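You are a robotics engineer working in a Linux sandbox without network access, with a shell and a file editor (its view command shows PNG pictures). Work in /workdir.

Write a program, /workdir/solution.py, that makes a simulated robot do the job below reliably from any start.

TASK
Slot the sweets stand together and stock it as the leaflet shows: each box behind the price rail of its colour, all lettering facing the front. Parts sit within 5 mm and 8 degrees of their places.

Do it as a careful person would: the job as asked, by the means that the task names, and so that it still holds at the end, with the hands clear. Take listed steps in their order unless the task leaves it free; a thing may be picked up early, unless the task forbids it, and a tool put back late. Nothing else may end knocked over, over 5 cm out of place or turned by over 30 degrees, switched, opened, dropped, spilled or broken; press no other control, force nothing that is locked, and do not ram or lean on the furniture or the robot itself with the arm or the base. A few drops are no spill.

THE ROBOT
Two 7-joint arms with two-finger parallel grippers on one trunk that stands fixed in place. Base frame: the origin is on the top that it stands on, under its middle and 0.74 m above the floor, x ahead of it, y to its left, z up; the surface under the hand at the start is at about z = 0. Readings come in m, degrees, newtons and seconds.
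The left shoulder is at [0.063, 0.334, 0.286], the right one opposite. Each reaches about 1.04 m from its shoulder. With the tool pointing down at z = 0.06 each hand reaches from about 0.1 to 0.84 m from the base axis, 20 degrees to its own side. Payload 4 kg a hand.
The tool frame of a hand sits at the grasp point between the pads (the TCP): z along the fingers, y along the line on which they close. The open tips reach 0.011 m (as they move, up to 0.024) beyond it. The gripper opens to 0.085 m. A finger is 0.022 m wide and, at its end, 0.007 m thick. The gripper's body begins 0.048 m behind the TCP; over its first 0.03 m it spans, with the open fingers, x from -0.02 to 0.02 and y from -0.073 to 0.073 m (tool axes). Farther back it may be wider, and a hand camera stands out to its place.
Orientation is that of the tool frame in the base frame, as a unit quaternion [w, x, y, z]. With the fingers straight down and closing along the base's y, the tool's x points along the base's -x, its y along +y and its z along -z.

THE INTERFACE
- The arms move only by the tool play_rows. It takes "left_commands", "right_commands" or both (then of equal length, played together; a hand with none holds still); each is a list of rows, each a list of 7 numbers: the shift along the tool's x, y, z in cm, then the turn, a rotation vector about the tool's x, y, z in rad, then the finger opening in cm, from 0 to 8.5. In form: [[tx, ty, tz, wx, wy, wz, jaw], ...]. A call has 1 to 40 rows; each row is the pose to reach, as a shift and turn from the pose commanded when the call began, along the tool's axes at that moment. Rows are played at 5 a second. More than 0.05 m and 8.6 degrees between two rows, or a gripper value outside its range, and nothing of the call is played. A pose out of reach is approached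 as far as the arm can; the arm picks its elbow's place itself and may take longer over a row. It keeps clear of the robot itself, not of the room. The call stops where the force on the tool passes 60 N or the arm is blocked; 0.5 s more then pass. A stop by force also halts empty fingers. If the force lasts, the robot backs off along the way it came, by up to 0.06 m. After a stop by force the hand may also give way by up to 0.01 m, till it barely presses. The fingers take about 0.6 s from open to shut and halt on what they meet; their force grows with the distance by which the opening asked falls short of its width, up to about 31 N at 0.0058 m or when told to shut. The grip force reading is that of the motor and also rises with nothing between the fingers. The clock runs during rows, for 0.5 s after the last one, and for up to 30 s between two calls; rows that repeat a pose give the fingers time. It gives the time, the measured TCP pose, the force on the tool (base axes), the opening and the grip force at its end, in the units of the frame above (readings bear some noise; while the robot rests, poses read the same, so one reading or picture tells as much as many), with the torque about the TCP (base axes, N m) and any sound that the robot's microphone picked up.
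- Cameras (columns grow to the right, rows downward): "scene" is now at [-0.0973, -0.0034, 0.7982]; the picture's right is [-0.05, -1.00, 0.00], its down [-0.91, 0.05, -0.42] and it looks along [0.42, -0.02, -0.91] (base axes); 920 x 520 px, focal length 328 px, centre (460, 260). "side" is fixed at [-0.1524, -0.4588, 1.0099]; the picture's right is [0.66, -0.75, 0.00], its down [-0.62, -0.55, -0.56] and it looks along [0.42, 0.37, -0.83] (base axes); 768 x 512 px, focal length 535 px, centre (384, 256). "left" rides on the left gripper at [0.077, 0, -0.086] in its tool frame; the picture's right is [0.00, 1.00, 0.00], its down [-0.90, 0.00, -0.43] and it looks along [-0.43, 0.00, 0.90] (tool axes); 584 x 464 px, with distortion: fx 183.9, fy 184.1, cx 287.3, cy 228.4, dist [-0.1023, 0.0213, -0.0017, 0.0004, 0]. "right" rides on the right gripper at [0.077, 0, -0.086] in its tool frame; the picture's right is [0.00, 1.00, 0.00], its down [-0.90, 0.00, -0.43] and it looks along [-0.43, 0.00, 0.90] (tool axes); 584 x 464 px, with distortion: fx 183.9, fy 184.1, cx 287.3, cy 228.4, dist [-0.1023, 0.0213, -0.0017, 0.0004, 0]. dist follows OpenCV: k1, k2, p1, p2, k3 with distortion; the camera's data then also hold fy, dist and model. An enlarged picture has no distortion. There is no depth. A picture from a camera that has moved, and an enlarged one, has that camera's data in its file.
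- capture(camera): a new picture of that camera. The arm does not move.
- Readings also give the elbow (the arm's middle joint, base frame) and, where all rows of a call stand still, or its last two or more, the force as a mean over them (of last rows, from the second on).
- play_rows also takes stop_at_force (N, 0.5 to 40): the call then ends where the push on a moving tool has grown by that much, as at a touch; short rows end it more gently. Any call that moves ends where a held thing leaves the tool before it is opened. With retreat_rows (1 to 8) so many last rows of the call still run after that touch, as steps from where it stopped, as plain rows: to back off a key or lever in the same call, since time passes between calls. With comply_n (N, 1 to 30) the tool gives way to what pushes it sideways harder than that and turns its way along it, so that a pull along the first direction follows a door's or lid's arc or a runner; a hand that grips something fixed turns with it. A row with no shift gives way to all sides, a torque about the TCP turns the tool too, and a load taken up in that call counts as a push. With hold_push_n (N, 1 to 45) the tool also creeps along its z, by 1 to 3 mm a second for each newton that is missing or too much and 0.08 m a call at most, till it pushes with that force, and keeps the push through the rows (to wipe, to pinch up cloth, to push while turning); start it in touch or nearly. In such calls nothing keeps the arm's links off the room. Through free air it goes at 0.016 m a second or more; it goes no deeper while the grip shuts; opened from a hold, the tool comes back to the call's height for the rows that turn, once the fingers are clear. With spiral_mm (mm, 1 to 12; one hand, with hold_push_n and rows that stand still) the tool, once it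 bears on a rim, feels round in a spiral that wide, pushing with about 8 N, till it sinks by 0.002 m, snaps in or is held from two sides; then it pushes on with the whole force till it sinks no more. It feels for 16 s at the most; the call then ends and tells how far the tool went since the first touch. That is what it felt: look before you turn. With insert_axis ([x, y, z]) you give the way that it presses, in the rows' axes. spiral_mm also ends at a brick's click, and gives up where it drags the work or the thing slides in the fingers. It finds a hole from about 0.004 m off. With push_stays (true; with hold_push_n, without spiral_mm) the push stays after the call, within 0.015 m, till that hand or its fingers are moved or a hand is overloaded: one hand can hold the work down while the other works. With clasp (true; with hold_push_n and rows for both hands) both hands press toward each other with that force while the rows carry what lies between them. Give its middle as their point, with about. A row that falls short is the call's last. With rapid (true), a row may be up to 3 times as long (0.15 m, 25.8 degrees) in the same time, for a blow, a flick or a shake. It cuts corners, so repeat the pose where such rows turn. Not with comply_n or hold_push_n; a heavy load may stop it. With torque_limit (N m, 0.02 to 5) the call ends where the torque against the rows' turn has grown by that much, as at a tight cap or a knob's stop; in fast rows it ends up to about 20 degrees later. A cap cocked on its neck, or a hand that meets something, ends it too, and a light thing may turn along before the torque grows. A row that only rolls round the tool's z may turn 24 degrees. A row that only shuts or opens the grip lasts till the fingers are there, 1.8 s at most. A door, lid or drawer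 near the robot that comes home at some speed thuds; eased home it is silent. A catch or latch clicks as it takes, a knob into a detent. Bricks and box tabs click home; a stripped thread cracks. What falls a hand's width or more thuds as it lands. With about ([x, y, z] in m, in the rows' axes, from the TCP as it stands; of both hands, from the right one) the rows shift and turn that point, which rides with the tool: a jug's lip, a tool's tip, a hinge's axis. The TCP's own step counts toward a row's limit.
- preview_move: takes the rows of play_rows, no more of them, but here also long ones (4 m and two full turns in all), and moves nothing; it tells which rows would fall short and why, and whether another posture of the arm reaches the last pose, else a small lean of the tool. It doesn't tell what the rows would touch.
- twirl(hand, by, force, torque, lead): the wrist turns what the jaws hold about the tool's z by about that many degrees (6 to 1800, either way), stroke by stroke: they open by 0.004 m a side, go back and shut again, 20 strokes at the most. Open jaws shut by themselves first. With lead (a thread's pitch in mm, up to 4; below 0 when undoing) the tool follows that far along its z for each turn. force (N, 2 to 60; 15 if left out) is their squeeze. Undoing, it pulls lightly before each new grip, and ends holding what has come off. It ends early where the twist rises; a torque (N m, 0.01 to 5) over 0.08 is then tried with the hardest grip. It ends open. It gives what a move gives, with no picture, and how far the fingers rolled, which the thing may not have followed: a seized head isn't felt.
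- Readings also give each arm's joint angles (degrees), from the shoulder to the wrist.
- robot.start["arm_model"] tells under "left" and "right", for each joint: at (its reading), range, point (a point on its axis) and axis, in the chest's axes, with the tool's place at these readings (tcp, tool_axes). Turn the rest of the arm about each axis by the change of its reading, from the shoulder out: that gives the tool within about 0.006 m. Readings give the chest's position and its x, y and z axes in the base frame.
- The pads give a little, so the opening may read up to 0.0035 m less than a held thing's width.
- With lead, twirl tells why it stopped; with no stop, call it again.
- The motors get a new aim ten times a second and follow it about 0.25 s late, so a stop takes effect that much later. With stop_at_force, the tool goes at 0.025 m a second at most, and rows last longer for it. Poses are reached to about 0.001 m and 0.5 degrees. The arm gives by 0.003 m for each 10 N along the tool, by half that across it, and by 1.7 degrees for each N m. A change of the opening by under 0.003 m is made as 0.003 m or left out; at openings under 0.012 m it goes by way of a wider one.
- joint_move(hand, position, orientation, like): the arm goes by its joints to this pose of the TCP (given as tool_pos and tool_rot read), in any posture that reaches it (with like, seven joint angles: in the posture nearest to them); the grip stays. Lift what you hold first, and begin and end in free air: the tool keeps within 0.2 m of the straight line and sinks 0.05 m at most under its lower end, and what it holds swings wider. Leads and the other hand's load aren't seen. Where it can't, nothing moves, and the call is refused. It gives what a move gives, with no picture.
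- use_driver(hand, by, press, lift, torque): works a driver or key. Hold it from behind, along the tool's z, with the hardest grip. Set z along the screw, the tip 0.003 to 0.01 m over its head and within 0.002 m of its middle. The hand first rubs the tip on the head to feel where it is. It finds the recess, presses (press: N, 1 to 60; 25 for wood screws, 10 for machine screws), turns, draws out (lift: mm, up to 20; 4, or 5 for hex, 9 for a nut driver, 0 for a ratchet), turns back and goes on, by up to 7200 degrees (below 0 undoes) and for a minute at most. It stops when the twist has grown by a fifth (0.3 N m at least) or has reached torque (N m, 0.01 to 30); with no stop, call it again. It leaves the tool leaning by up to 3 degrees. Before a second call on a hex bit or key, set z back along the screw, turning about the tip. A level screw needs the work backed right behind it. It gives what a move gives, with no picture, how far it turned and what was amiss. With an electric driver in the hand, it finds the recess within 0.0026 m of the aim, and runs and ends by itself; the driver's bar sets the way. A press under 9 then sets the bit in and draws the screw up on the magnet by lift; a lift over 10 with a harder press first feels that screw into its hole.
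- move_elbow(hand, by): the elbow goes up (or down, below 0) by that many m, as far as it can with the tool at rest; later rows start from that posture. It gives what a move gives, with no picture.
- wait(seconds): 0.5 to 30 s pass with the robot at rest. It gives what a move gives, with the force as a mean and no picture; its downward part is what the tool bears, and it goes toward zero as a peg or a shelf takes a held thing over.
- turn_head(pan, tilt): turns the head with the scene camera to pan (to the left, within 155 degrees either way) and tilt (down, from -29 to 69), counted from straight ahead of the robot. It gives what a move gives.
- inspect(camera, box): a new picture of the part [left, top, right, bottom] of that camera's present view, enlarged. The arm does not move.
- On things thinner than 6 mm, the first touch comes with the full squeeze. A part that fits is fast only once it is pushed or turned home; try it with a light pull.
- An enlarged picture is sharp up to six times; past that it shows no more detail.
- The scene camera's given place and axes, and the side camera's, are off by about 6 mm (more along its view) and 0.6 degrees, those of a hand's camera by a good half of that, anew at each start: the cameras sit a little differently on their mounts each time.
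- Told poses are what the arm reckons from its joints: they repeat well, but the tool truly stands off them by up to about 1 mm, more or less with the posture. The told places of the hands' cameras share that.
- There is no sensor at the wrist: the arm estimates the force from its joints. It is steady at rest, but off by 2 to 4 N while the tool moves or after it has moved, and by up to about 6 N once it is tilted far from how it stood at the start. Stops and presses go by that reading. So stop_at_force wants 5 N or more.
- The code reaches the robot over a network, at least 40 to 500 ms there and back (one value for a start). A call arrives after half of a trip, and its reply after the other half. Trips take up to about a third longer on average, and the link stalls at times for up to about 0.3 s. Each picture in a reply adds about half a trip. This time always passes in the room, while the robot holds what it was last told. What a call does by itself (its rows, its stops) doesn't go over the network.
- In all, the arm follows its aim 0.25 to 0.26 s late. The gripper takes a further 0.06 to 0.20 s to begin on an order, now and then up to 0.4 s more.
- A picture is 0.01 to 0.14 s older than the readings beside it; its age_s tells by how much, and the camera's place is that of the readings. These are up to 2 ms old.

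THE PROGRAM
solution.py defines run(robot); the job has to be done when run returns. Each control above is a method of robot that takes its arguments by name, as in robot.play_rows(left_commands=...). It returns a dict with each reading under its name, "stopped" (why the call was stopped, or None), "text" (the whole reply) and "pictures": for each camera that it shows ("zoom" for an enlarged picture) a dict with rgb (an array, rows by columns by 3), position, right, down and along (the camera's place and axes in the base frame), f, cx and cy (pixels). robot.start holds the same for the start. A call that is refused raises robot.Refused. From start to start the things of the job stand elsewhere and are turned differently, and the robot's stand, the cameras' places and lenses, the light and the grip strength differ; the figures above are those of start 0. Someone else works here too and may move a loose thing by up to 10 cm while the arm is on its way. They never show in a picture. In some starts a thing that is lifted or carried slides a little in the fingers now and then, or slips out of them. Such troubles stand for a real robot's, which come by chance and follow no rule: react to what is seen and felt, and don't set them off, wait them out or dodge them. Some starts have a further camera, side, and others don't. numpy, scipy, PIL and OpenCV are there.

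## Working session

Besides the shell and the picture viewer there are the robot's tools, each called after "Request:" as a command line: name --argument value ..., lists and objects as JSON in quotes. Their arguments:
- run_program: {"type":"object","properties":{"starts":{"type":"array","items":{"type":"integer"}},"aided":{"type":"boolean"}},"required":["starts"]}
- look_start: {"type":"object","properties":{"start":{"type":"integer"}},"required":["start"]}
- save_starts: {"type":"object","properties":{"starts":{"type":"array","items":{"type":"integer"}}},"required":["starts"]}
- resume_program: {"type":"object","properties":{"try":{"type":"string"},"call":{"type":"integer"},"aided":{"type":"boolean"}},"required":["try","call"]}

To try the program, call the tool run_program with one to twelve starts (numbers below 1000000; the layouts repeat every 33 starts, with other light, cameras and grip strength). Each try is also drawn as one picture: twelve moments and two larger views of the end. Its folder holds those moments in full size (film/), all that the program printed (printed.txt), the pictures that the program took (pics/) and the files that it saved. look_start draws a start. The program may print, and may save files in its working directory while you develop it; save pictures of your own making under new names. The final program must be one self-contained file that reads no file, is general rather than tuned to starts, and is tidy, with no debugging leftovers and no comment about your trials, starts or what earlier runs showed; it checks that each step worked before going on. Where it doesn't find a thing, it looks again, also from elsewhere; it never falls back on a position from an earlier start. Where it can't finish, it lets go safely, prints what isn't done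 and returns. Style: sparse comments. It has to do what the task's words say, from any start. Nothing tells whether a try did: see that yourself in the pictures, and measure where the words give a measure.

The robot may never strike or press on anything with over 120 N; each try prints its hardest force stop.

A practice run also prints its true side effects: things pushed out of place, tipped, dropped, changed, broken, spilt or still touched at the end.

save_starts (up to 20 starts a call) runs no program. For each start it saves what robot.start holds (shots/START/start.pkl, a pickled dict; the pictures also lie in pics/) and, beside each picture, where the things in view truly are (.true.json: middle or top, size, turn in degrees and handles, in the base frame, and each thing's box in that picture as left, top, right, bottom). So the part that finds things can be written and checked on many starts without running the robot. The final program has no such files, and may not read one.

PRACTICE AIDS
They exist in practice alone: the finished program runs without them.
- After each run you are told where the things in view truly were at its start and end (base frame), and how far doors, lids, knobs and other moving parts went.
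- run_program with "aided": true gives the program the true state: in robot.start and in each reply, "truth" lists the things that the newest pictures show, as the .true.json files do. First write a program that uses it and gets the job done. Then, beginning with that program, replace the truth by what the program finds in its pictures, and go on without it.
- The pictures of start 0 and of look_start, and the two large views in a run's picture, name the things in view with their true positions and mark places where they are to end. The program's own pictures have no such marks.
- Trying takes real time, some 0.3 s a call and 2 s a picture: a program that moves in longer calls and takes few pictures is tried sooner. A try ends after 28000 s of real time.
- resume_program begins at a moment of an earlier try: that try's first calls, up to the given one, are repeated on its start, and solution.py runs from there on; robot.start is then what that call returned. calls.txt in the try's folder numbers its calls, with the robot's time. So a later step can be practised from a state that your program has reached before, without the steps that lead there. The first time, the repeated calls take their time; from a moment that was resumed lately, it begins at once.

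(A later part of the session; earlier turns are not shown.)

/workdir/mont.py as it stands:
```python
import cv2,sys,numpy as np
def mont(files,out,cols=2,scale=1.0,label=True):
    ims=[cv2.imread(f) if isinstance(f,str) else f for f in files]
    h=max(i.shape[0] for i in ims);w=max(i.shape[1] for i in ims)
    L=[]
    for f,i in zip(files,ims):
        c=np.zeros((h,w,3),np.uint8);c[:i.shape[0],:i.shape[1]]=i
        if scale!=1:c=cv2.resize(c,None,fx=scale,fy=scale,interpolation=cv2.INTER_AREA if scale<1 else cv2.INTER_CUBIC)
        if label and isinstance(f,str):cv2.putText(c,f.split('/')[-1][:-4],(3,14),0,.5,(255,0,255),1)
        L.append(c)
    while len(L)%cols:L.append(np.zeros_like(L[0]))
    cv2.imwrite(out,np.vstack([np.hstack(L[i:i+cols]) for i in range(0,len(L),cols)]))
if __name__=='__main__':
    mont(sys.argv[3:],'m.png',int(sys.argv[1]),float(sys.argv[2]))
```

View /workdir/m.png

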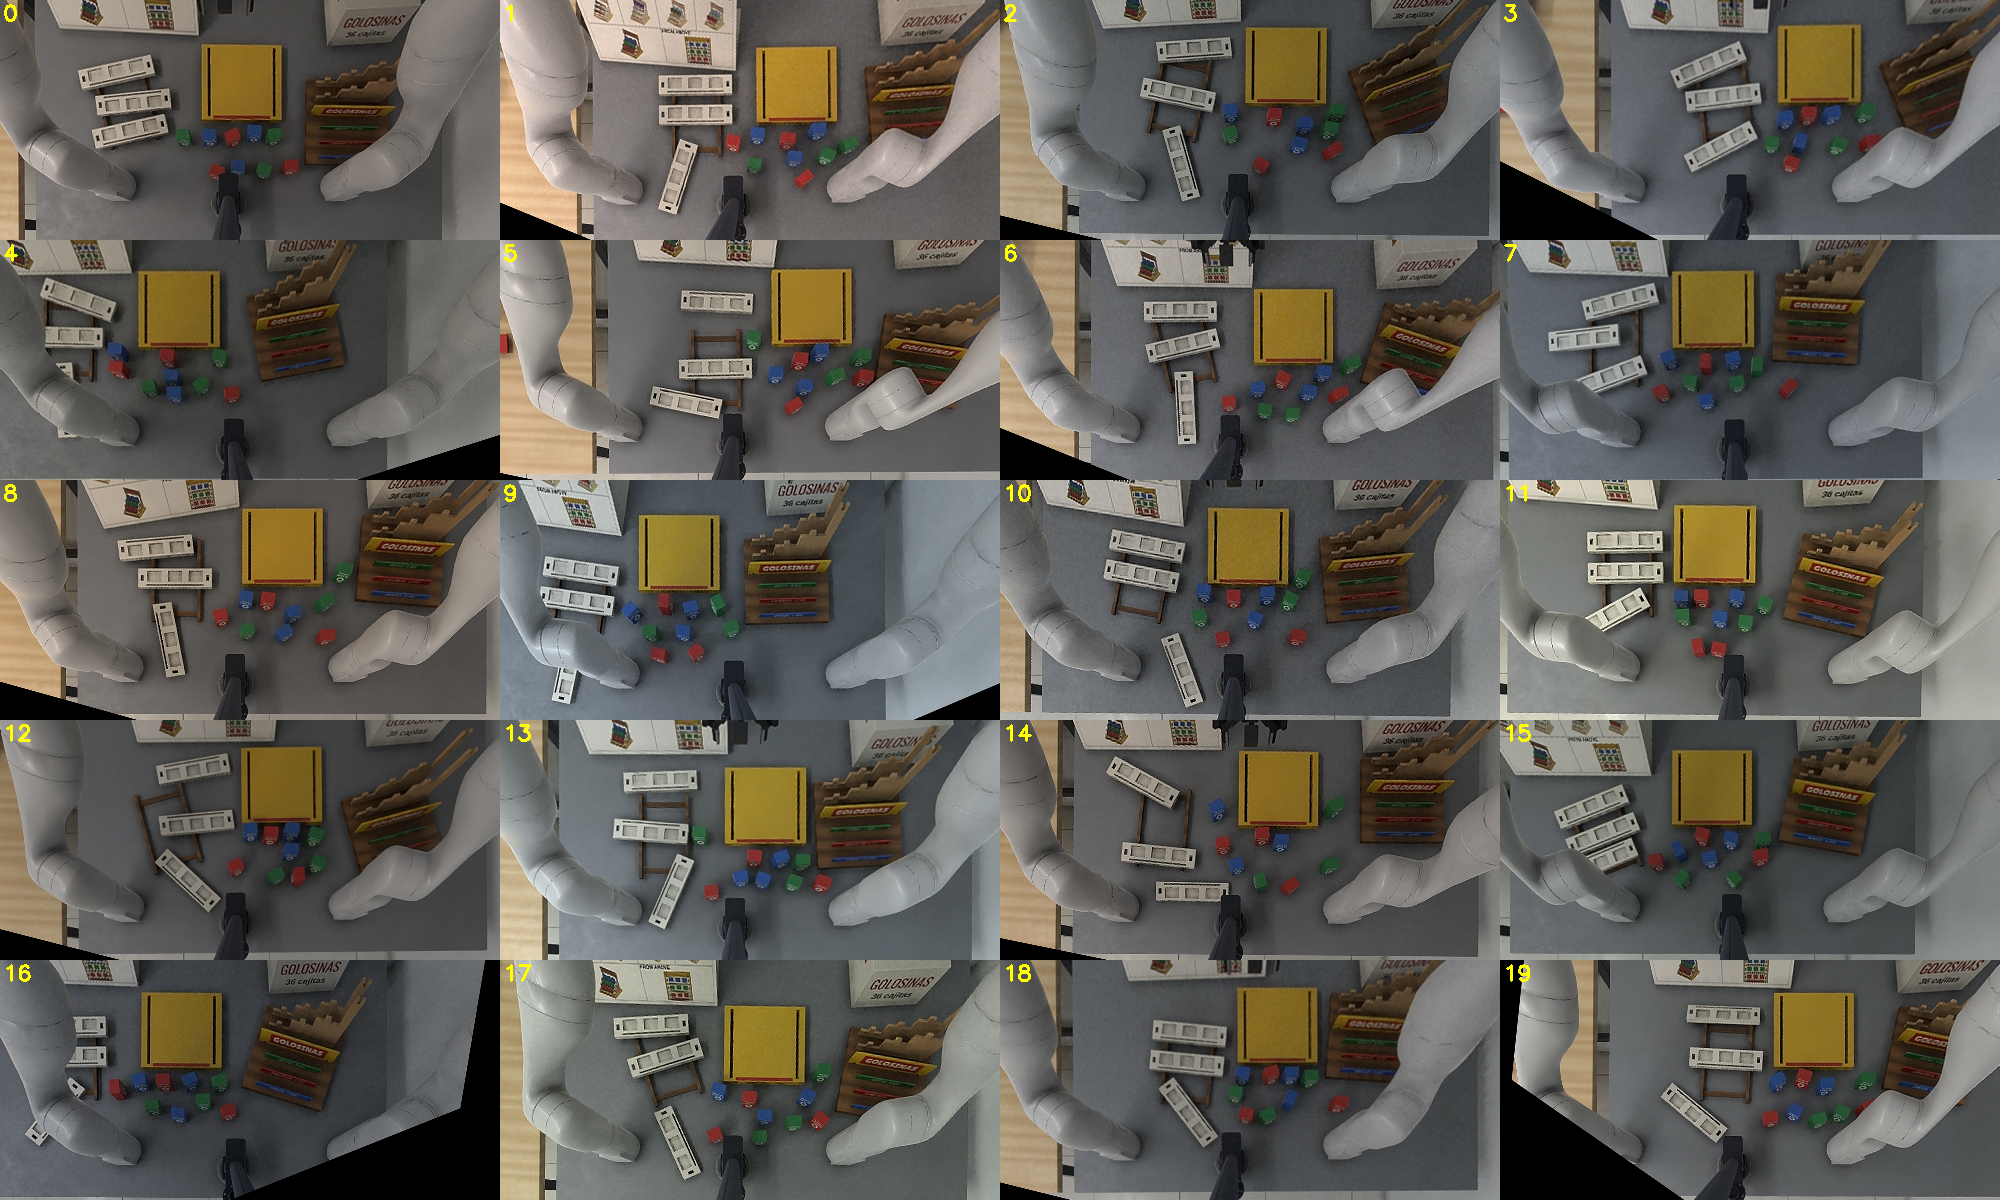

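```bash
cd /workdir && for r in runs/*; do echo $r; ls $r/pics | grep png | tr '\n' ' '; echo; done; cat runs/006_start7/calls.txt | head -60; cat runs/006_start7/solution.py | tail -50; python3 - <<'E'
import pickle
st=pickle.load(open('shots/0/start.pkl','rb'))
print(st.keys()); import pprint; pprint.pprint(st['arm_model'],width=200); print({k:(v if k!='rgb' else v.shape) for k,v in st['pictures']['left'].items()})
E
```

```text
runs/002_start0
000_left.png 000_right.png 000_scene.png 000_side.png 001_zoom.png 002_zoom.png 003_zoom.png 004_zoom.png 005_zoom.png 006_zoom.png 007_zoom.png 008_zoom.png 009_zoom.png 
runs/003_start0
000_left.png 000_right.png 000_scene.png 000_side.png 002_left.png 003_zoom.png 007_zoom.png 
runs/004_start7
000_left.png 000_right.png 000_scene.png 000_side.png 003_zoom.png 006_zoom.png 008_zoom.png 011_zoom.png 013_zoom.png 015_zoom.png 018_zoom.png 020_zoom.png 021_zoom.png 022_zoom.png 023_zoom.png 027_zoom.png 028_zoom.png 029_zoom.png 031_zoom.png 032_zoom.png 033_zoom.png 035_zoom.png 036_zoom.png 037_zoom.png 040_zoom.png 041_zoom.png 042_zoom.png 046_zoom.png 047_zoom.png 048_zoom.png 050_zoom.png 051_zoom.png 052_zoom.png 054_zoom.png 055_zoom.png 056_zoom.png 059_zoom.png 060_zoom.png 061_zoom.png 
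runs/005_start7
000_left.png 000_right.png 000_scene.png 000_side.png 003_zoom.png 006_zoom.png 008_zoom.png 011_zoom.png 013_zoom.png 015_zoom.png 018_zoom.png 026_zoom.png 029_zoom.png 033_zoom.png 036_zoom.png 040_zoom.png 042_zoom.png 046_zoom.png 050_zoom.png 054_right.png 059_right.png 060_zoom.png 061_zoom.png 062_zoom.png 063_zoom.png 064_zoom.png 076_zoom.png 080_right.png 085_right.png 086_zoom.png 087_zoom.png 088_zoom.png 100_zoom.png 104_right.png 109_right.png 110_zoom.png 111_zoom.png 112_zoom.png 
runs/006_start7
000_left.png 000_right.png 000_scene.png 000_side.png 
1 2.8 s joint_move
2 4.3 s wait
3 5.9 s wait
4 7.4 s wait
5 8.2 s play_rows
6 8.9 s play_rows
7 9.7 s play_rows
8 10.5 s play_rows
9 11.2 s play_rows
10 12.0 s play_rows
11 12.7 s play_rows
12 13.5 s play_rows
13 14.3 s play_rows
14 15.0 s play_rows
15 15.8 s play_rows
16 16.6 s play_rows
17 17.4 s play_rows
18 18.1 s play_rows
19 18.9 s play_rows
20 19.7 s play_rows
21 20.4 s play_rows
22 21.2 s play_rows
23 21.9 s play_rows
24 22.7 s play_rows
25 23.5 s play_rows
26 24.2 s play_rows
27 25.0 s play_rows
28 25.7 s play_rows
29 26.5 s play_rows
30 27.2 s play_rows
31 28.0 s play_rows
32 28.8 s play_rows
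33 29.5 s play_rows
34 30.3 s play_rows
35 31.0 s play_rows
36 31.8 s play_rows
37 32.5 s play_rows
38 33.5 s play_rows
39 34.4 s play_rows
40 35.4 s play_rows
41 36.3 s play_rows
42 37.3 s play_rows
43 38.2 s play_rows
44 41.8 s play_rows
45 45.4 s play_rows
46 47.9 s wait
47 50.5 s wait
48 51.6 s play_rows
49 52.8 s play_rows
50 54.0 s play_rows
        return R@s.tcp+t,R@s.R0,np.array(P),np.array(A)
    def ik(s,p,R,q,n=60):
        q=np.array(q,float)
        for _ in range(n):
            x,Q,P,A=s.fk(q); e=np.r_[p-x,.3*Rot.from_matrix(R@Q.T).as_rotvec()]
            if np.linalg.norm(e)<1e-4: return q
            J=np.r_[np.cross(A,x-P).T,.3*A.T]
            d=J.T@np.linalg.solve(J@J.T+1e-4*np.eye(6),e); q=q+d*min(1,.4/abs(d).max())
            q=(q+np.pi)%(2*np.pi)-np.pi
def jmove(b,h,p,R):
    k=Kin(b.r.start,h); best=None
    az=-np.arctan2(p[1]-k.pt[1][1],p[0]-k.pt[1][0])
    for q7 in(-2,0,2):
      for q5 in(-1,0,1):
        q=k.ik(np.array(p),R,[az,.4,0,1.5,q5,1.2,q7])
        if q is None or (q<k.lim[:,0]).any() or (q>k.lim[:,1]).any(): continue
        c=q[2]**2+.2*q[4]**2
        if best is None or c<best[0]: best=(c,q)
    r=b.call('joint_move',hand=h,position=[float(x) for x in p],orientation=R_quat(R),like=np.degrees(best[1]).round(1).tolist())
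    log('   q',r[h+'_joint angles'],np.round((b.pose(h)[0]-p)*1000,1))
def campose(cp,target,tilt_up=15):
    """tool pose that puts the hand camera at cp with target above the picture's middle"""
    d=np.array(target)-cp; yaw=np.degrees(np.arctan2(d[1],d[0])); el=np.degrees(np.arctan2(np.hypot(d[0],d[1]),-d[2]))
    R=Rz(yaw)@Ry(-(el-25.5+tilt_up))@DOWN
    return np.array(cp)-R@CAM_P,R
def run(robot):
    b=Bot(robot); h='left'
    jmove(b,h,[.42,.06,.2],DOWN)
    p0=np.array([.42,.06,.2]); cmd=np.zeros(6)
    def step(d,n=1,hold=0,tag='',**k):
        nonlocal cmd
        d=np.array(d,float); cmd=cmd+d
        rows=[[*(DOWN@d[:3]/10*(i+1)/n).tolist(),*(DOWN@np.radians(d[3:])*(i+1)/n).tolist(),8.5] for i in range(n)]
        r=robot.play_rows(left_commands=rows+rows[-1:]*hold,**k); b.st=r; show(tag)
    def show(tag):
        p,R=b.pose(h); m=np.r_[(p-p0)*1000,np.degrees(Rot.from_matrix(R@DOWN.T).as_rotvec())]
        log(tag,'cmd',cmd.round(2),'err',(m-cmd).round(2),b.st['left_joint angles'],b.st['left_ft_force'])
    np.set_printoptions(suppress=True,linewidth=200)
    show('start')
    for i in range(3): b.st=robot.wait(seconds=1); show('wait')
    for i in range(2): step([0]*6,tag='zero')
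    for i in range(7): step([.3,0,0,0,0,0])
    for i in range(6): step([-.3,0,0,0,0,0])
    for i in range(7): step([0,0,0,0,0,.15])
    for i in range(6): step([0,0,0,0,0,-.15])
    for i in range(5): step([0,0,0,0,.15,0])
    for i in range(6): step([0,0,-4,0,0,0],n=2,tag='down')
    for i in range(2): step([0,0,-20,0,0,0],n=10,hold=5,tag='downhold')
    for i in range(2): b.st=robot.wait(seconds=2); show('wait')
    for i in range(3): step([0,0,-5,0,0,0],n=3,stop_at_force=10,tag='force')
dict_keys(['stopped', 'text', 't', 'left_tool_pos', 'left_tool_rot', 'left_ft_force', 'left_moment', 'left_grip_width', 'left_gripper_force', 'left_joint angles', 'left_elbow', 'right_tool_pos', 'right_tool_rot', 'right_ft_force', 'right_moment', 'right_grip_width', 'right_gripper_force', 'right_joint angles', 'right_elbow', 'chest position', 'chest axes', 'head pan, tilt', 'pictures', 'arm_model'])
{'left': {'at': [34.4, 22.99, -16.64, 86.53, 6.79, 71.4, 128.03],
          'axis': [[0.0, 0.0, -1.0], [0.565, 0.8251, 0.0], [0.3223, -0.2207, 0.9205], [0.7588, 0.6416, -0.1119], [0.5844, -0.7466, -0.3178], [0.7875, 0.6164, 0.0002], [0.0008, -0.0008, -1.0]],
          'point': [[0.06, 0.33, -0.1283], [0.063, 0.3344, 0.0], [0.1344, 0.2933, 0.1937], [0.1974, 0.2427, 0.3881], [0.3144, 0.083, 0.3225], [0.3762, 0.0038, 0.2889], [0.3762, 0.0036, 0.1214]],
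          'range': [[-175.0, 175.0], [-126.0, 126.0], [-175.0, 175.0], [2.0, 145.0], [-175.0, 175.0], [-117.0, 117.0], [-175.0, 175.0]],
          'slides': [False, False, False, False, False, False, False],
          'tcp': [0.3763, 0.0035, -0.0206],
          'tool_axes': [[-1.0, -0.0004, -0.0008], [-0.0004, 1.0, -0.0008], [0.0008, -0.0008, -1.0]]},
 'right': {'at': [37.57, 27.62, 72.02, 82.89, -26.16, 88.11, -146.68],
           'axis': [[0.0, 0.0, 1.0], [-0.6097, 0.7926, 0.0], [-0.3674, -0.2827, -0.8861], [0.4798, 0.7585, -0.4409], [-0.8361, 0.5476, 0.0324], [0.5479, 0.8365, -0.0003], [-0.0003, 0.0006, 1.0]],
           'point': [[0.06, -0.33, -0.1283],
                     [0.0633, -0.3343, 0.0],
                     [0.1445, -0.2798, 0.1864],
                     [0.2248, -0.2155, 0.37],
                     [0.4022, -0.3248, 0.3605],
                     [0.4908, -0.3827, 0.3571],
                     [0.491, -0.3827, 0.1896]],
           'range': [[-175.0, 175.0], [-126.0, 126.0], [-175.0, 175.0], [2.0, 145.0], [-175.0, 175.0], [-117.0, 117.0], [-175.0, 175.0]],
           'slides': [False, False, False, False, False, False, False],
           'tcp': [0.491, -0.3827, 0.0476],
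           'tool_axes': [[-1.0, -0.0016, -0.0003], [-0.0016, 1.0, -0.0006], [0.0003, -0.0006, -1.0]]}}
{'position': array([0.2991, 0.0025, 0.3514]), 'right': array([-2.e-04,  1.e+00, -1.e-03]), 'down': array([9.028e-01, 6.000e-04, 4.300e-01]), 'along': array([ 4.300e-01, -8.000e-04, -9.028e-01]), 'f': 183.9, 'cx': 287.3, 'cy': 228.4, 'fy': 184.1, 'dist': array([-0.1023,  0.0213, -0.0017,  0.0004,  0.    ]), 'model': 'radial', 'age_s': 0.029, 'rgb': (464, 584, 3)}
```

```bash
cd /workdir && P=runs/005_start7/pics; python3 mont.py 3 1 $P/054_right.png $P/059_right.png $P/060_zoom.png $P/080_right.png $P/085_right.png $P/086_zoom.png $P/104_right.png $P/109_right.png $P/110_zoom.png; cp m.png m1.png; P=runs/004_start7/pics; python3 mont.py 3 1 $P/003_zoom.png $P/008_zoom.png $P/013_zoom.png $P/020_zoom.png $P/027_zoom.png $P/035_zoom.png $P/046_zoom.png $P/050_zoom.png $P/059_zoom.png
```

```text
(no output)
```

View /workdir/m1.png

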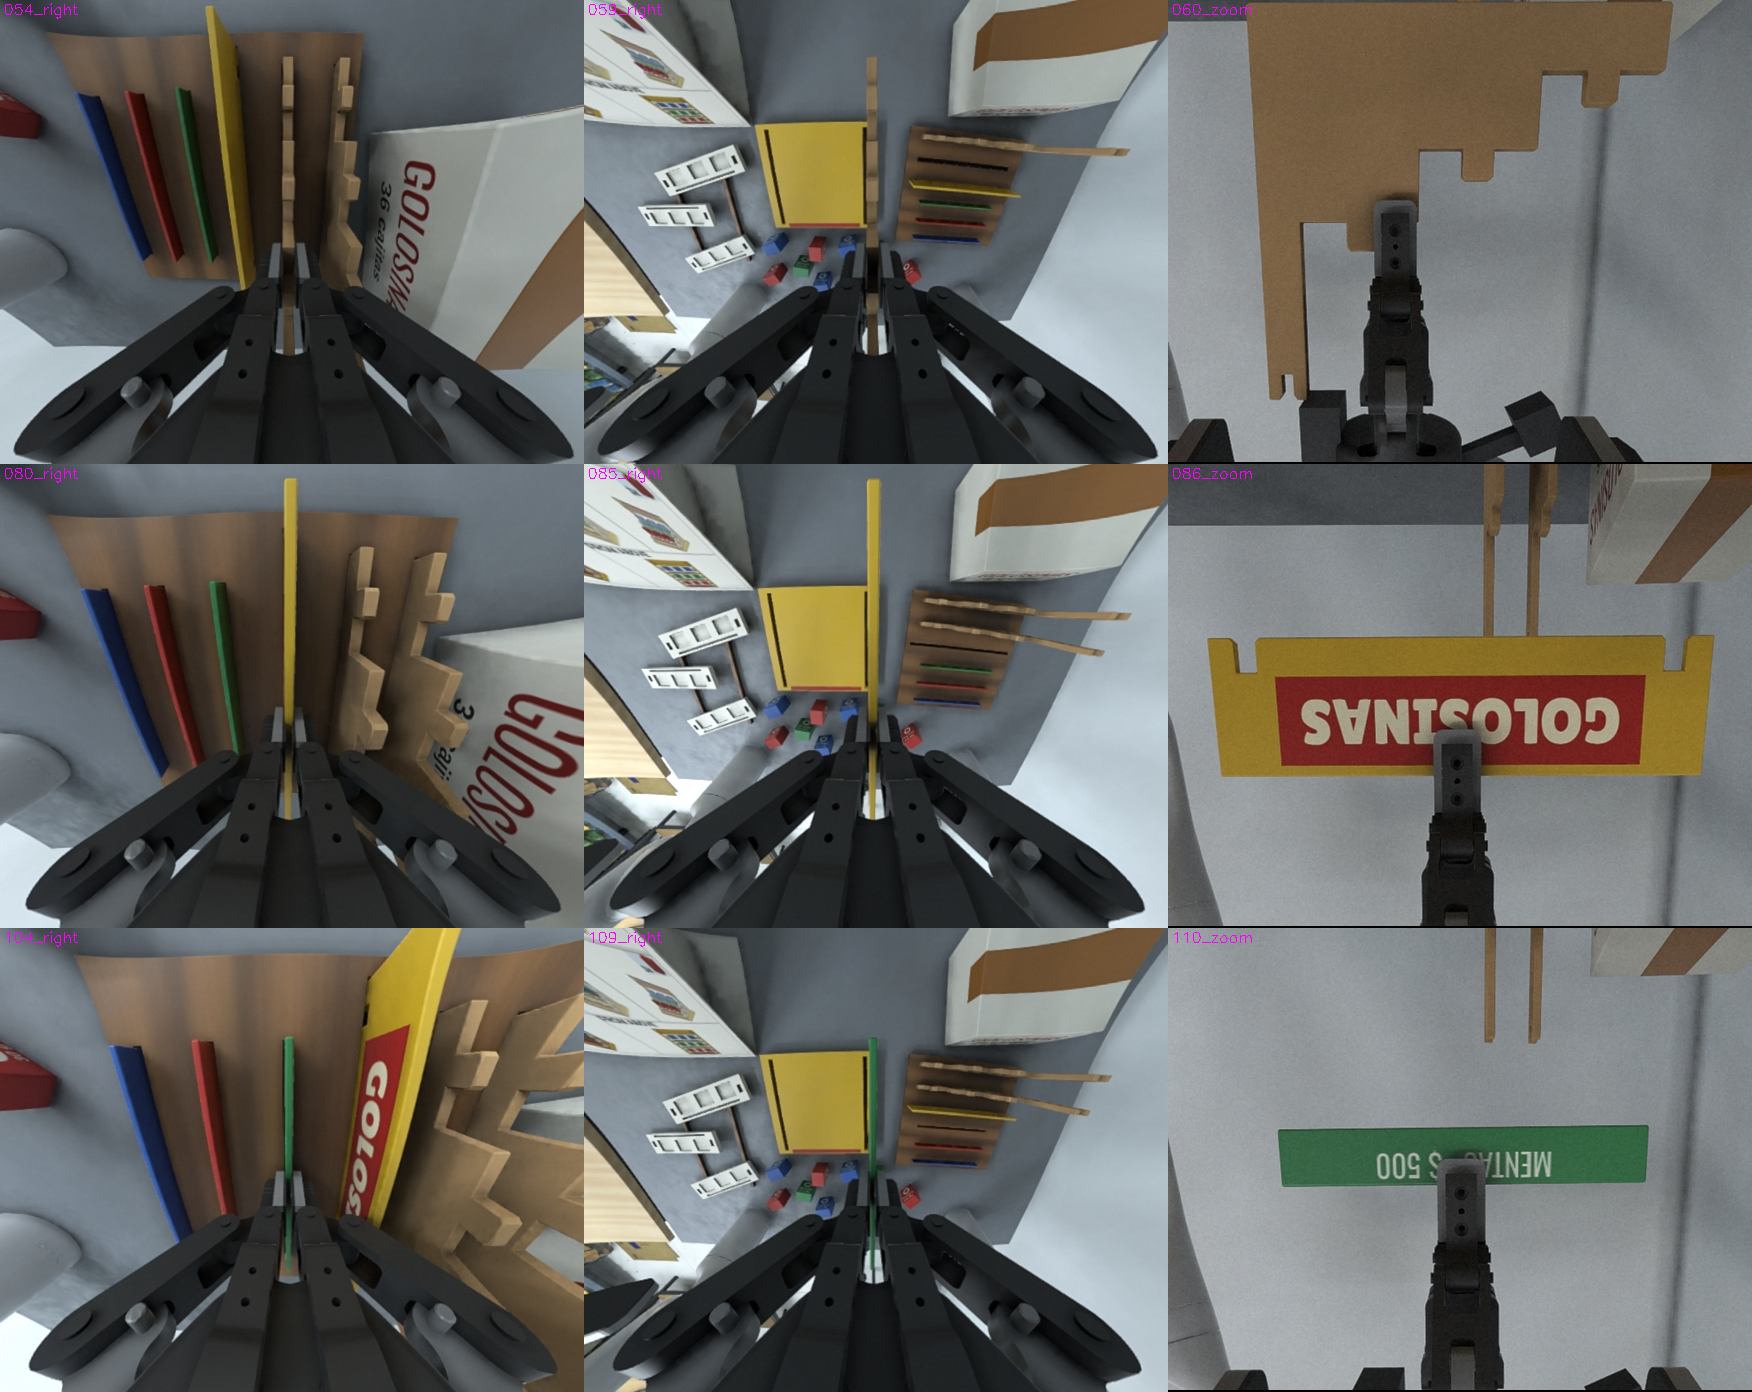

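View /workdir/m.png

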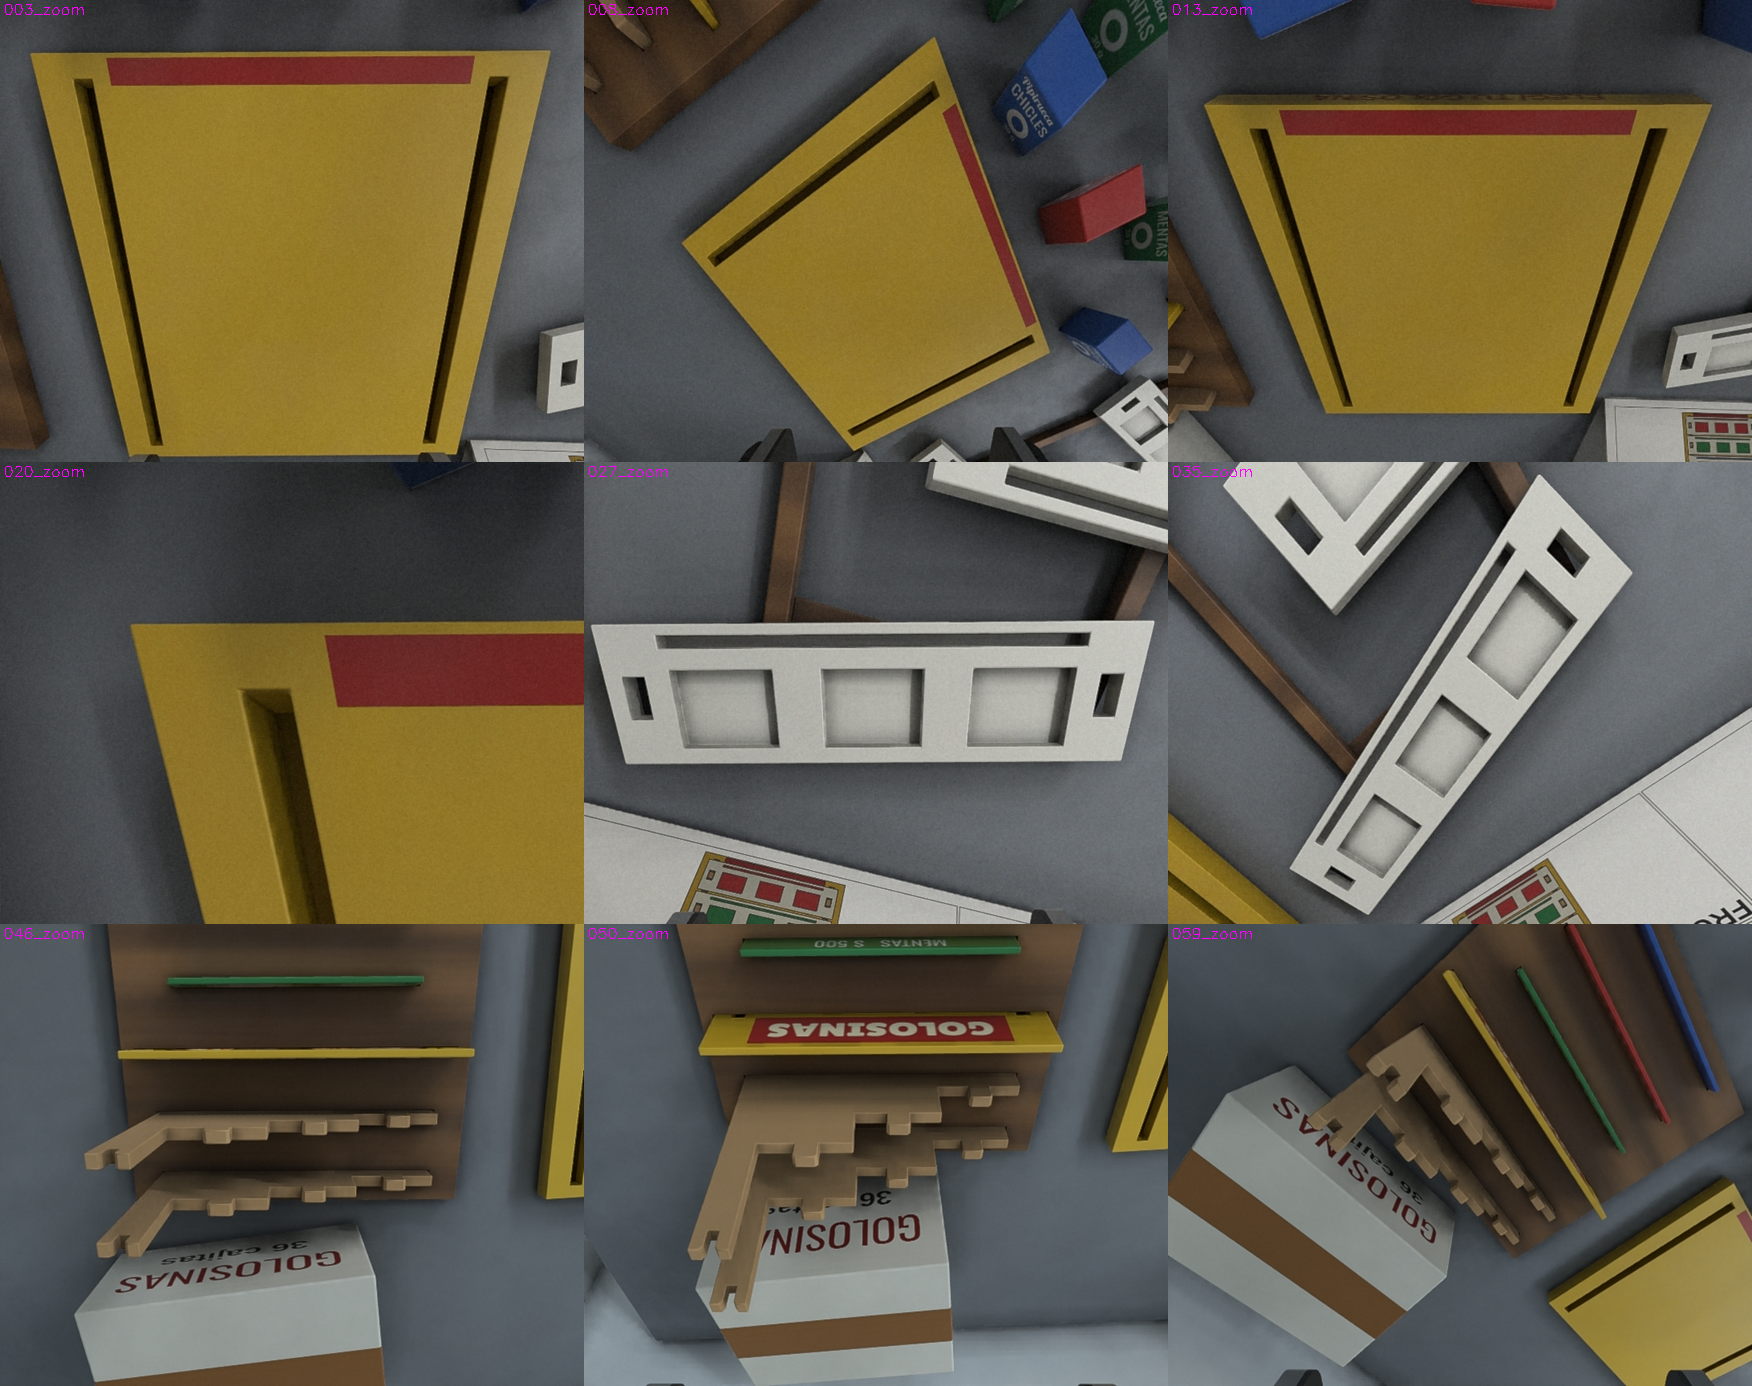

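```bash
cd /workdir && grep -v "^[0-9]" runs/006_start7/log.txt | cut -c1-190; cat runs/005_start7/log.txt | grep -i err | cut -c1-150 | head -40
```

```text
   q [32.4, 25.5, -6.2, 94.5, 3.0, 60.5, 140.5] [-0.1 -0.5  0.4]
start cmd [0. 0. 0. 0. 0. 0.] err [-0.1  -0.5   0.4   0.23  0.34 -0.11] [32.4, 25.5, -6.2, 94.5, 3.0, 60.5, 140.5] [-0.1, 2.0, 1.5]
wait cmd [0. 0. 0. 0. 0. 0.] err [ 0.1  -0.3   0.2   0.11  0.34  0.  ] [32.3, 25.5, -6.3, 94.5, 3.0, 60.5, 140.6] [-0.1, 2.0, 1.6]
wait cmd [0. 0. 0. 0. 0. 0.] err [ 0.1  -0.3   0.2   0.11  0.34  0.  ] [32.3, 25.5, -6.3, 94.5, 3.0, 60.5, 140.6] [-0.2, 1.9, 1.6]
wait cmd [0. 0. 0. 0. 0. 0.] err [ 0.1  -0.3   0.2   0.11  0.34  0.  ] [32.3, 25.5, -6.3, 94.5, 3.0, 60.5, 140.6] [-0.2, 1.9, 1.6]
zero cmd [0. 0. 0. 0. 0. 0.] err [ 0.1  -0.3   0.2   0.11  0.34  0.  ] [32.3, 25.5, -6.3, 94.5, 3.0, 60.5, 140.6] [-0.3, 2.0, 1.6]
zero cmd [0. 0. 0. 0. 0. 0.] err [ 0.1  -0.3   0.2   0.11  0.34  0.  ] [32.3, 25.5, -6.3, 94.5, 3.0, 60.5, 140.6] [-0.2, 1.9, 1.6]
 cmd [0.3 0.  0.  0.  0.  0. ] err [-0.2  -0.3   0.2   0.11  0.34  0.  ] [32.3, 25.5, -6.3, 94.5, 3.0, 60.5, 140.6] [-0.1, 1.9, 1.6]
 cmd [0.6 0.  0.  0.  0.  0. ] err [0.4  0.1  0.5  0.11 0.34 0.  ] [32.2, 25.6, -6.3, 94.3, 3.0, 60.6, 140.7] [-0.4, 1.8, 1.6]
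 cmd [0.9 0.  0.  0.  0.  0. ] err [-0.1   0.    0.3   0.11  0.34  0.  ] [32.2, 25.6, -6.3, 94.3, 3.0, 60.6, 140.7] [-0.4, 1.8, 1.6]
 cmd [1.2 0.  0.  0.  0.  0. ] err [-0.4   0.    0.4   0.11  0.34  0.  ] [32.2, 25.6, -6.3, 94.3, 3.0, 60.6, 140.7] [-0.4, 1.7, 1.6]
 cmd [1.5 0.  0.  0.  0.  0. ] err [0.5  0.   0.4  0.11 0.34 0.  ] [32.2, 25.7, -6.3, 94.2, 3.0, 60.6, 140.8] [0.0, 2.0, 1.4]
 cmd [1.8 0.  0.  0.  0.  0. ] err [ 0.1  -0.1   0.2   0.11  0.34  0.  ] [32.2, 25.7, -6.3, 94.2, 3.0, 60.6, 140.8] [-0.1, 2.1, 1.3]
 cmd [2.1 0.  0.  0.  0.  0. ] err [-0.2  -0.1   0.3   0.11  0.34 -0.11] [32.2, 25.7, -6.3, 94.2, 3.0, 60.6, 140.7] [-0.1, 2.0, 1.3]
 cmd [1.8 0.  0.  0.  0.  0. ] err [ 0.1  -0.1   0.3   0.11  0.34  0.  ] [32.2, 25.7, -6.3, 94.2, 3.0, 60.6, 140.8] [-0.1, 2.1, 1.4]
 cmd [1.5 0.  0.  0.  0.  0. ] err [ 0.4  -0.1   0.3   0.11  0.34  0.  ] [32.2, 25.7, -6.3, 94.2, 3.0, 60.6, 140.8] [-0.2, 2.1, 1.3]
 cmd [1.2 0.  0.  0.  0.  0. ] err [-0.2   0.2  -0.1   0.23  0.    0.  ] [32.4, 25.5, -6.2, 94.6, 3.3, 60.2, 140.3] [0.0, 1.6, 0.5]
 cmd [0.9 0.  0.  0.  0.  0. ] err [ 0.1   0.2  -0.1   0.23 -0.11  0.  ] [32.5, 25.4, -6.2, 94.7, 3.3, 60.0, 140.3] [-0.4, 1.4, 1.0]
 cmd [0.6 0.  0.  0.  0.  0. ] err [ 0.5   0.2  -0.1   0.23 -0.11  0.  ] [32.5, 25.4, -6.2, 94.7, 3.3, 60.1, 140.3] [-0.5, 1.4, 0.9]
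 cmd [0.3 0.  0.  0.  0.  0. ] err [-0.4   0.   -0.1   0.23 -0.11  0.  ] [32.6, 25.3, -6.2, 94.9, 3.3, 60.0, 140.2] [-0.2, 1.7, 1.2]
 cmd [0.3  0.   0.   0.   0.   0.15] err [-0.2   0.1   0.    0.23 -0.11 -0.15] [32.5, 25.3, -6.2, 94.9, 3.3, 60.0, 140.2] [-0.2, 1.5, 1.0]
 cmd [0.3 0.  0.  0.  0.  0.3] err [-0.2   0.1  -0.1   0.23 -0.11 -0.3 ] [32.5, 25.3, -6.2, 94.9, 3.3, 60.0, 140.2] [-0.3, 1.6, 1.1]
 cmd [0.3  0.   0.   0.   0.   0.45] err [-0.3   0.1  -0.1   0.23 -0.11  0.01] [32.6, 25.3, -6.1, 94.9, 3.3, 60.0, 139.7] [-0.4, 1.3, 1.3]
 cmd [0.3 0.  0.  0.  0.  0.6] err [-0.3   0.1  -0.1   0.23 -0.11 -0.14] [32.6, 25.3, -6.1, 94.9, 3.3, 60.0, 139.7] [-0.2, 1.4, 1.4]
 cmd [0.3  0.   0.   0.   0.   0.75] err [-0.3   0.1  -0.1   0.23 -0.11 -0.29] [32.6, 25.3, -6.1, 94.9, 3.3, 60.0, 139.7] [-0.4, 1.3, 1.3]
 cmd [0.3 0.  0.  0.  0.  0.9] err [-0.3   0.1  -0.2   0.23 -0.11  0.13] [32.7, 25.3, -6.0, 94.9, 3.2, 60.0, 139.3] [0.0, 1.7, 1.1]
 cmd [0.3  0.   0.   0.   0.   1.05] err [-0.3   0.1  -0.2   0.23 -0.11 -0.02] [32.7, 25.3, -6.0, 94.9, 3.2, 60.0, 139.3] [0.1, 1.7, 1.1]
 cmd [0.3 0.  0.  0.  0.  0.9] err [-0.3   0.1  -0.2   0.23 -0.11  0.13] [32.7, 25.3, -6.0, 94.9, 3.2, 60.0, 139.3] [0.0, 1.7, 1.1]
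 cmd [0.3  0.   0.   0.   0.   0.75] err [-0.3   0.1  -0.2   0.23 -0.11  0.28] [32.7, 25.3, -6.0, 94.9, 3.2, 60.0, 139.3] [0.1, 1.6, 1.2]
 cmd [0.3 0.  0.  0.  0.  0.6] err [-0.3   0.1  -0.2   0.23 -0.11 -0.14] [32.6, 25.3, -6.2, 94.9, 3.3, 60.0, 139.7] [0.5, 1.5, 1.1]
 cmd [0.3  0.   0.   0.   0.   0.45] err [-0.3   0.1  -0.2   0.23 -0.11  0.01] [32.6, 25.3, -6.1, 94.9, 3.3, 60.0, 139.7] [0.5, 1.5, 1.1]
 cmd [0.3 0.  0.  0.  0.  0.3] err [-0.3   0.1  -0.2   0.23 -0.11  0.16] [32.6, 25.3, -6.1, 94.9, 3.3, 60.0, 139.7] [0.5, 1.6, 1.1]
 cmd [0.3  0.   0.   0.   0.   0.15] err [-0.3   0.1  -0.2   0.23 -0.11  0.31] [32.6, 25.3, -6.1, 94.9, 3.3, 60.0, 139.7] [0.4, 1.6, 1.1]
 cmd [0.3  0.   0.   0.   0.15 0.15] err [-0.1   0.1  -0.2   0.23  0.19 -0.04] [32.3, 25.5, -6.4, 94.6, 3.1, 60.4, 140.3] [1.0, 1.7, 2.2]
 cmd [0.3  0.   0.   0.   0.3  0.15] err [-0.5   0.    0.1   0.23 -0.07 -0.04] [32.4, 25.5, -6.3, 94.6, 3.2, 60.3, 140.2] [0.4, 1.6, 2.4]
 cmd [0.3  0.   0.   0.   0.45 0.15] err [-0.5   0.    0.1   0.23 -0.22 -0.04] [32.4, 25.5, -6.3, 94.6, 3.2, 60.3, 140.2] [0.4, 1.6, 2.4]
 cmd [0.3  0.   0.   0.   0.6  0.15] err [ 0.1  -0.3   0.2   0.11 -0.03 -0.04] [32.0, 25.7, -6.5, 94.2, 2.8, 60.9, 140.7] [-0.5, 1.2, 2.4]
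 cmd [0.3  0.   0.   0.   0.75 0.15] err [ 0.   -0.2   0.    0.11 -0.06 -0.04] [32.0, 25.7, -6.4, 94.2, 2.8, 60.9, 140.7] [-0.5, 1.0, 2.4]
down cmd [ 0.3   0.   -4.    0.    0.75  0.15] err [-0.2  -0.1   0.3   0.11 -0.06 -0.04] [32.0, 26.0, -6.5, 94.5, 2.9, 60.3, 140.6] [-0.6, 0.9, 2.4]
down cmd [ 0.3   0.   -8.    0.    0.75  0.15] err [ 0.1   0.    0.2   0.11 -0.06 -0.04] [32.0, 26.3, -6.5, 94.9, 3.0, 59.6, 140.5] [0.1, 0.3, 2.6]
down cmd [  0.3    0.   -12.     0.     0.75   0.15] err [ 0.    0.   -0.4   0.11 -0.06 -0.04] [32.0, 26.6, -6.5, 95.3, 3.0, 58.9, 140.5] [-1.0, 0.7, 2.7]
down cmd [  0.3    0.   -16.     0.     0.75   0.15] err [ 0.1  -0.1   0.3   0.11 -0.06 -0.04] [32.0, 26.9, -6.6, 95.6, 3.1, 58.3, 140.4] [-0.7, 1.1, 2.4]
down cmd [  0.3    0.   -20.     0.     0.75   0.15] err [-0.3  -0.3  -0.2   0.11 -0.06 -0.04] [32.0, 27.2, -6.6, 96.0, 3.2, 57.6, 140.3] [0.2, 1.0, 2.2]
down cmd [  0.3    0.   -24.     0.     0.75   0.15] err [-0.6   0.1  -0.4   0.11 -0.06 -0.04] [32.0, 27.5, -6.6, 96.4, 3.3, 56.9, 140.2] [-0.2, 1.0, 2.5]
downhold cmd [  0.3    0.   -44.     0.     0.75   0.15] err [-0.6  -0.4  -0.    0.11 -0.06 -0.04] [31.9, 29.1, -6.7, 98.1, 3.7, 53.7, 139.9] [0.3, 2.0, 2.0]
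downhold cmd [  0.3    0.   -64.     0.     0.75   0.15] err [-0.5  -0.1   0.3   0.11 -0.06 -0.04] [31.9, 30.7, -6.8, 99.6, 4.1, 50.5, 139.5] [0.7, -0.4, 1.8]
wait cmd [  0.3    0.   -64.     0.     0.75   0.15] err [-0.5  -0.1   0.3   0.11 -0.06 -0.04] [31.9, 30.7, -6.8, 99.6, 4.1, 50.5, 139.5] [0.5, -0.3, 1.9]
wait cmd [  0.3    0.   -64.     0.     0.75   0.15] err [-0.5  -0.1   0.3   0.11 -0.06 -0.04] [31.9, 30.7, -6.8, 99.6, 4.1, 50.5, 139.5] [0.5, -0.3, 1.9]
force cmd [  0.3    0.   -69.     0.     0.75   0.15] err [-1.2   0.3   0.1   0.11 -0.06 -0.04] [31.9, 31.2, -6.8, 100.0, 4.2, 49.7, 139.4] [0.8, 0.4, 2.0]
force cmd [  0.3    0.   -74.     0.     0.75   0.15] err [-1.3   0.1  -0.1   0.11 -0.06 -0.04] [31.9, 31.6, -6.9, 100.4, 4.4, 48.9, 139.3] [2.0, 0.7, 1.7]
force cmd [  0.3    0.   -79.     0.     0.75   0.15] err [-0.7  -0.1  -0.3   0.11 -0.06 -0.04] [31.9, 32.2, -6.9, 100.6, 4.5, 48.1, 139.2] [1.0, 1.0, 2.1]
   err [-0.4 -0.1 -0.5] [ 0.11 -0.11  0.11] F [0.0, 0.2, 1.8] q [10.7, 38.1, -37.5, 91.2, 25.9, 59.7, 124.3] 0.085 0.1
   err [0.2 0.4 0.7] [-0.11 -0.23  0.11] F [1.7, 0.4, 0.5] q [8.8, 28.8, -42.2, 80.6, 19.4, 77.8, 128.5] 0.085 0.0
   err [-0.2  0.3 -0.1] [ 0.03  0.41 -0.16] F [2.1, 1.3, 1.8] q [13.5, 28.4, -26.0, 96.7, 13.9, 58.5, 76.0] 0.085 0.1
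   err [ 0.4 -0.4  0.3] [ 0.02  0.11 -0.54] F [-0.4, 1.4, 1.6] q [8.3, 39.3, -47.0, 87.3, 30.2, 66.8, 144.4] 0.085 0.0
   err [-1.   0.  -0.2] [-0.12 -0.29  0.56] F [1.1, -1.8, 1.2] q [34.3, 13.7, -26.5, 118.5, 42.2, 43.7, 90.2] 0.085 0.0
   err [ 0.1 -0.2 -0.7] [-0.21  0.34  0.21] F [-1.7, 1.1, -0.2] q [33.8, 56.4, -26.1, 45.4, 26.0, 103.7, 129.6] 0.085 0.0
   err [ 0.8 -0.9  0.3] [ 0.44 -0.27 -0.36] F [2.0, 0.4, 1.1] q [-14.6, 39.0, -44.4, 89.2, 5.0, 61.9, 153.3] 0.085 0.1
   err [ 1.1  0.9 -0.3] [-0.34  0.11  0.11] F [0.3, 2.1, 1.4] q [-27.4, 8.4, -47.1, 83.2, 5.8, 91.0, 160.6] 0.085 0.0
   err [0.1 0.2 0.6] [ 0.24 -0.08 -0.08] F [-0.3, -1.6, -0.3] q [16.5, 13.6, -3.8, 101.9, 0.8, 64.4, 69.3] 0.085 0.0
   err [ 0.1 -0.3 -0.4] [ 0.24 -0.08 -0.08] F [-0.3, -1.5, -0.2] q [16.4, 13.6, -3.8, 102.0, 0.8, 64.2, 69.4] 0.0562 0.0
   err [-0.2  0.9 -0.4] [-0.32 -0.16 -0.08] F [0.3, -1.5, -0.8] q [16.9, 13.7, -3.9, 101.8, 1.4, 64.4, 68.6] 0.0402 0.0
   err [ 0.  -0.2  0. ] [ 0.24  0.24 -0.08] F [-0.2, -0.5, -1.0] q [16.4, 13.8, -3.8, 101.7, 0.8, 64.6, 69.5] 0.0242 0.1
   err [ 0.  -0.7  0. ] [-0.24  0.08  0.16] F [-0.3, -0.7, -0.7] q [16.5, 13.8, -3.9, 101.7, 1.1, 64.7, 69.4] 0.0 30.4
   err [-0.3  0.2  0.4] [ 0.23 -0.11 -0.  ] F [0.4, -0.5, -0.5] q [26.9, 13.3, 9.0, 102.3, -2.4, 64.4, -17.1] 0.0 29.7
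   err [-0.3  0.2 -0.1] [-0.34 -0.23  0.11] F [-0.7, -1.8, -0.1] q [27.2, 13.4, 9.0, 102.3, -1.9, 64.4, -17.6] 0.085 0.0
   err [0.2 0.  0.4] [0.25 0.07 0.11] F [-1.1, -0.5, -1.5] q [6.3, 13.1, -0.5, 92.7, -0.2, 74.2, 79.3] 0.0246 0.0
   err [-0.2 -0.7 -1.2] [ 0.25  0.23 -0.13] F [-0.4, -1.2, -0.4] q [7.6, 22.6, 1.3, 108.8, -0.9, 48.8, 80.1] 0.0246 0.1
   err [-0.1  0.5 -0.1] [-0.32  0.17 -0.13] F [-0.9, -1.4, -0.4] q [8.3, 22.5, 1.4, 108.7, -0.3, 49.0, 79.2] 0.0246 0.1
   err [ 1.3  0.1 14.5] [-0.5  -0.31 -0.13] F [-1.3, 0.8, 1.2] q [8.2, 26.1, 1.2, 111.5, 0.0, 42.3, 78.8] 0.0246 0.1
   err [ 1.4 -0.1 14.4] [-0.48  0.18  0.27] F [-5.4, -0.8, 28.7] q [7.9, 26.3, 0.9, 111.1, 0.0, 42.8, 79.2] 0.0082 39.2
   err [ -1.6  -1.1 -14.2] [ 0.71 -0.43  0.03] F [2.1, -2.0, -0.7] q [6.4, 25.5, 0.1, 112.2, -0.9, 41.8, 80.4] 0.0082 39.6
   err [-0.1  0.8  0. ] [ 0.42  0.39 -0.21] F [-1.4, -1.1, -1.5] q [5.9, 12.3, -0.9, 88.3, -0.3, 79.7, 79.1] 0.0082 39.6
   err [ 0.2 -0.8 -2.2] [-0.23  0.23  0.23] F [-0.7, -1.4, -1.7] q [39.3, 20.1, 2.4, 76.9, -0.7, 83.3, -36.7] 0.0082 39.8
   err [-0.8 -0.4  0.7] [ 0.07 -0.41 -0.46] F [-0.6, 0.1, -1.7] q [4.7, 11.8, -2.7, 88.9, 0.6, 79.0, 78.2] 0.0082 40.3
   err [-0.9 -0.3 -0.3] [-0.01 -0.16  0.11] F [-1.0, -1.5, -0.3] q [6.5, 24.3, -0.5, 110.6, 0.3, 45.0, 78.9] 0.0082 39.6
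   err [0.3 0.  0.6] [-0.06  0.57  0.11] F [-1.9, -1.4, -1.3] q [6.5, 24.7, -0.5, 109.8, 0.3, 46.0, 78.9] 0.0082 38.8
   err [-0.2  0.7 14.6] [-0.31  0.5   0.11] F [-3.2, -1.5, -0.5] q [6.7, 26.3, -0.6, 111.0, 0.6, 43.2, 78.5] 0.0082 40.1
   err [ 0.8  0.  -0.1] [ 0.15 -0.49  0.  ] F [-0.9, -1.1, -0.6] q [6.7, 26.1, -0.6, 111.3, 0.7, 42.6, 78.4] 0.0246 0.1
   err [-0.4 -0.6 -0.1] [-0.09 -0.24  0.11] F [-0.7, -1.9, -1.4] q [5.6, 12.9, -1.7, 93.1, 0.6, 73.8, 78.7] 0.0246 0.1
   err [0.2 0.3 0.4] [0.25 0.23 0.11] F [-0.4, -2.0, -1.2] q [9.3, 8.6, -4.0, 98.5, 0.4, 73.1, 72.7] 0.0246 0.0
   err [ 0.7 -0.3 -0.2] [-0.17 -0.16  0.03] F [0.0, -1.1, -0.4] q [10.1, 22.8, -3.9, 117.8, 2.8, 39.4, 70.2] 0.0246 0.0
   err [-0.3  0.2  0.3] [0.26 0.4  0.03] F [-0.7, -2.0, -0.8] q [9.4, 22.9, -4.3, 117.6, 2.1, 39.9, 71.0] 0.0246 0.1
   err [-0.6 -0.7 -0.2] [-0.25 -0.07 -0.46] F [-1.4, -1.1, -0.1] q [10.7, 29.1, -3.2, 121.0, 3.6, 30.0, 69.0] 0.0246 0.1
   err [-0.3 -0.3 -0.2] [-0.07  0.25  0.19] F [-2.4, -1.0, 0.3] q [10.2, 29.3, -3.7, 120.6, 3.5, 30.5, 69.8] 0.0047 37.5
   err [0.7 1.1 0.2] [ 0.07 -0.25  0.19] F [-0.5, -0.9, -2.0] q [11.0, 25.1, -2.7, 119.3, 1.9, 35.4, 71.2] 0.0047 37.5
   err [-1.  -1.8 -0.4] [ 0.   0.  -0.3] F [-0.8, -0.5, -1.2] q [9.0, 7.3, -4.2, 94.5, 0.5, 78.2, 72.5] 0.0047 37.5
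   err [-0.2  0.6  0.9] [0.11 0.   0.46] F [-1.6, -1.5, -1.9] q [36.8, 20.0, -1.3, 76.6, 0.3, 83.3, -37.6] 0.0047 37.2
   err [-1.4 -0.1 -0.4] [-0.08 -0.08 -0.62] F [-0.6, 0.2, -0.4] q [7.8, 7.3, -6.0, 94.5, 0.9, 78.2, 71.4] 0.0047 37.3
   err [ 1.   0.8 -0.5] [-0.17 -0.16  0.03] F [-0.5, -0.5, -0.5] q [10.5, 25.3, -3.5, 119.1, 2.9, 35.5, 69.9] 0.0047 37.5
   err [ 0.  -0.7  0.6] [ 0.4  -0.1   0.51] F [-0.8, -0.2, -1.2] q [9.4, 25.0, -4.1, 119.4, 2.5, 35.4, 71.3] 0.0047 37.5
```

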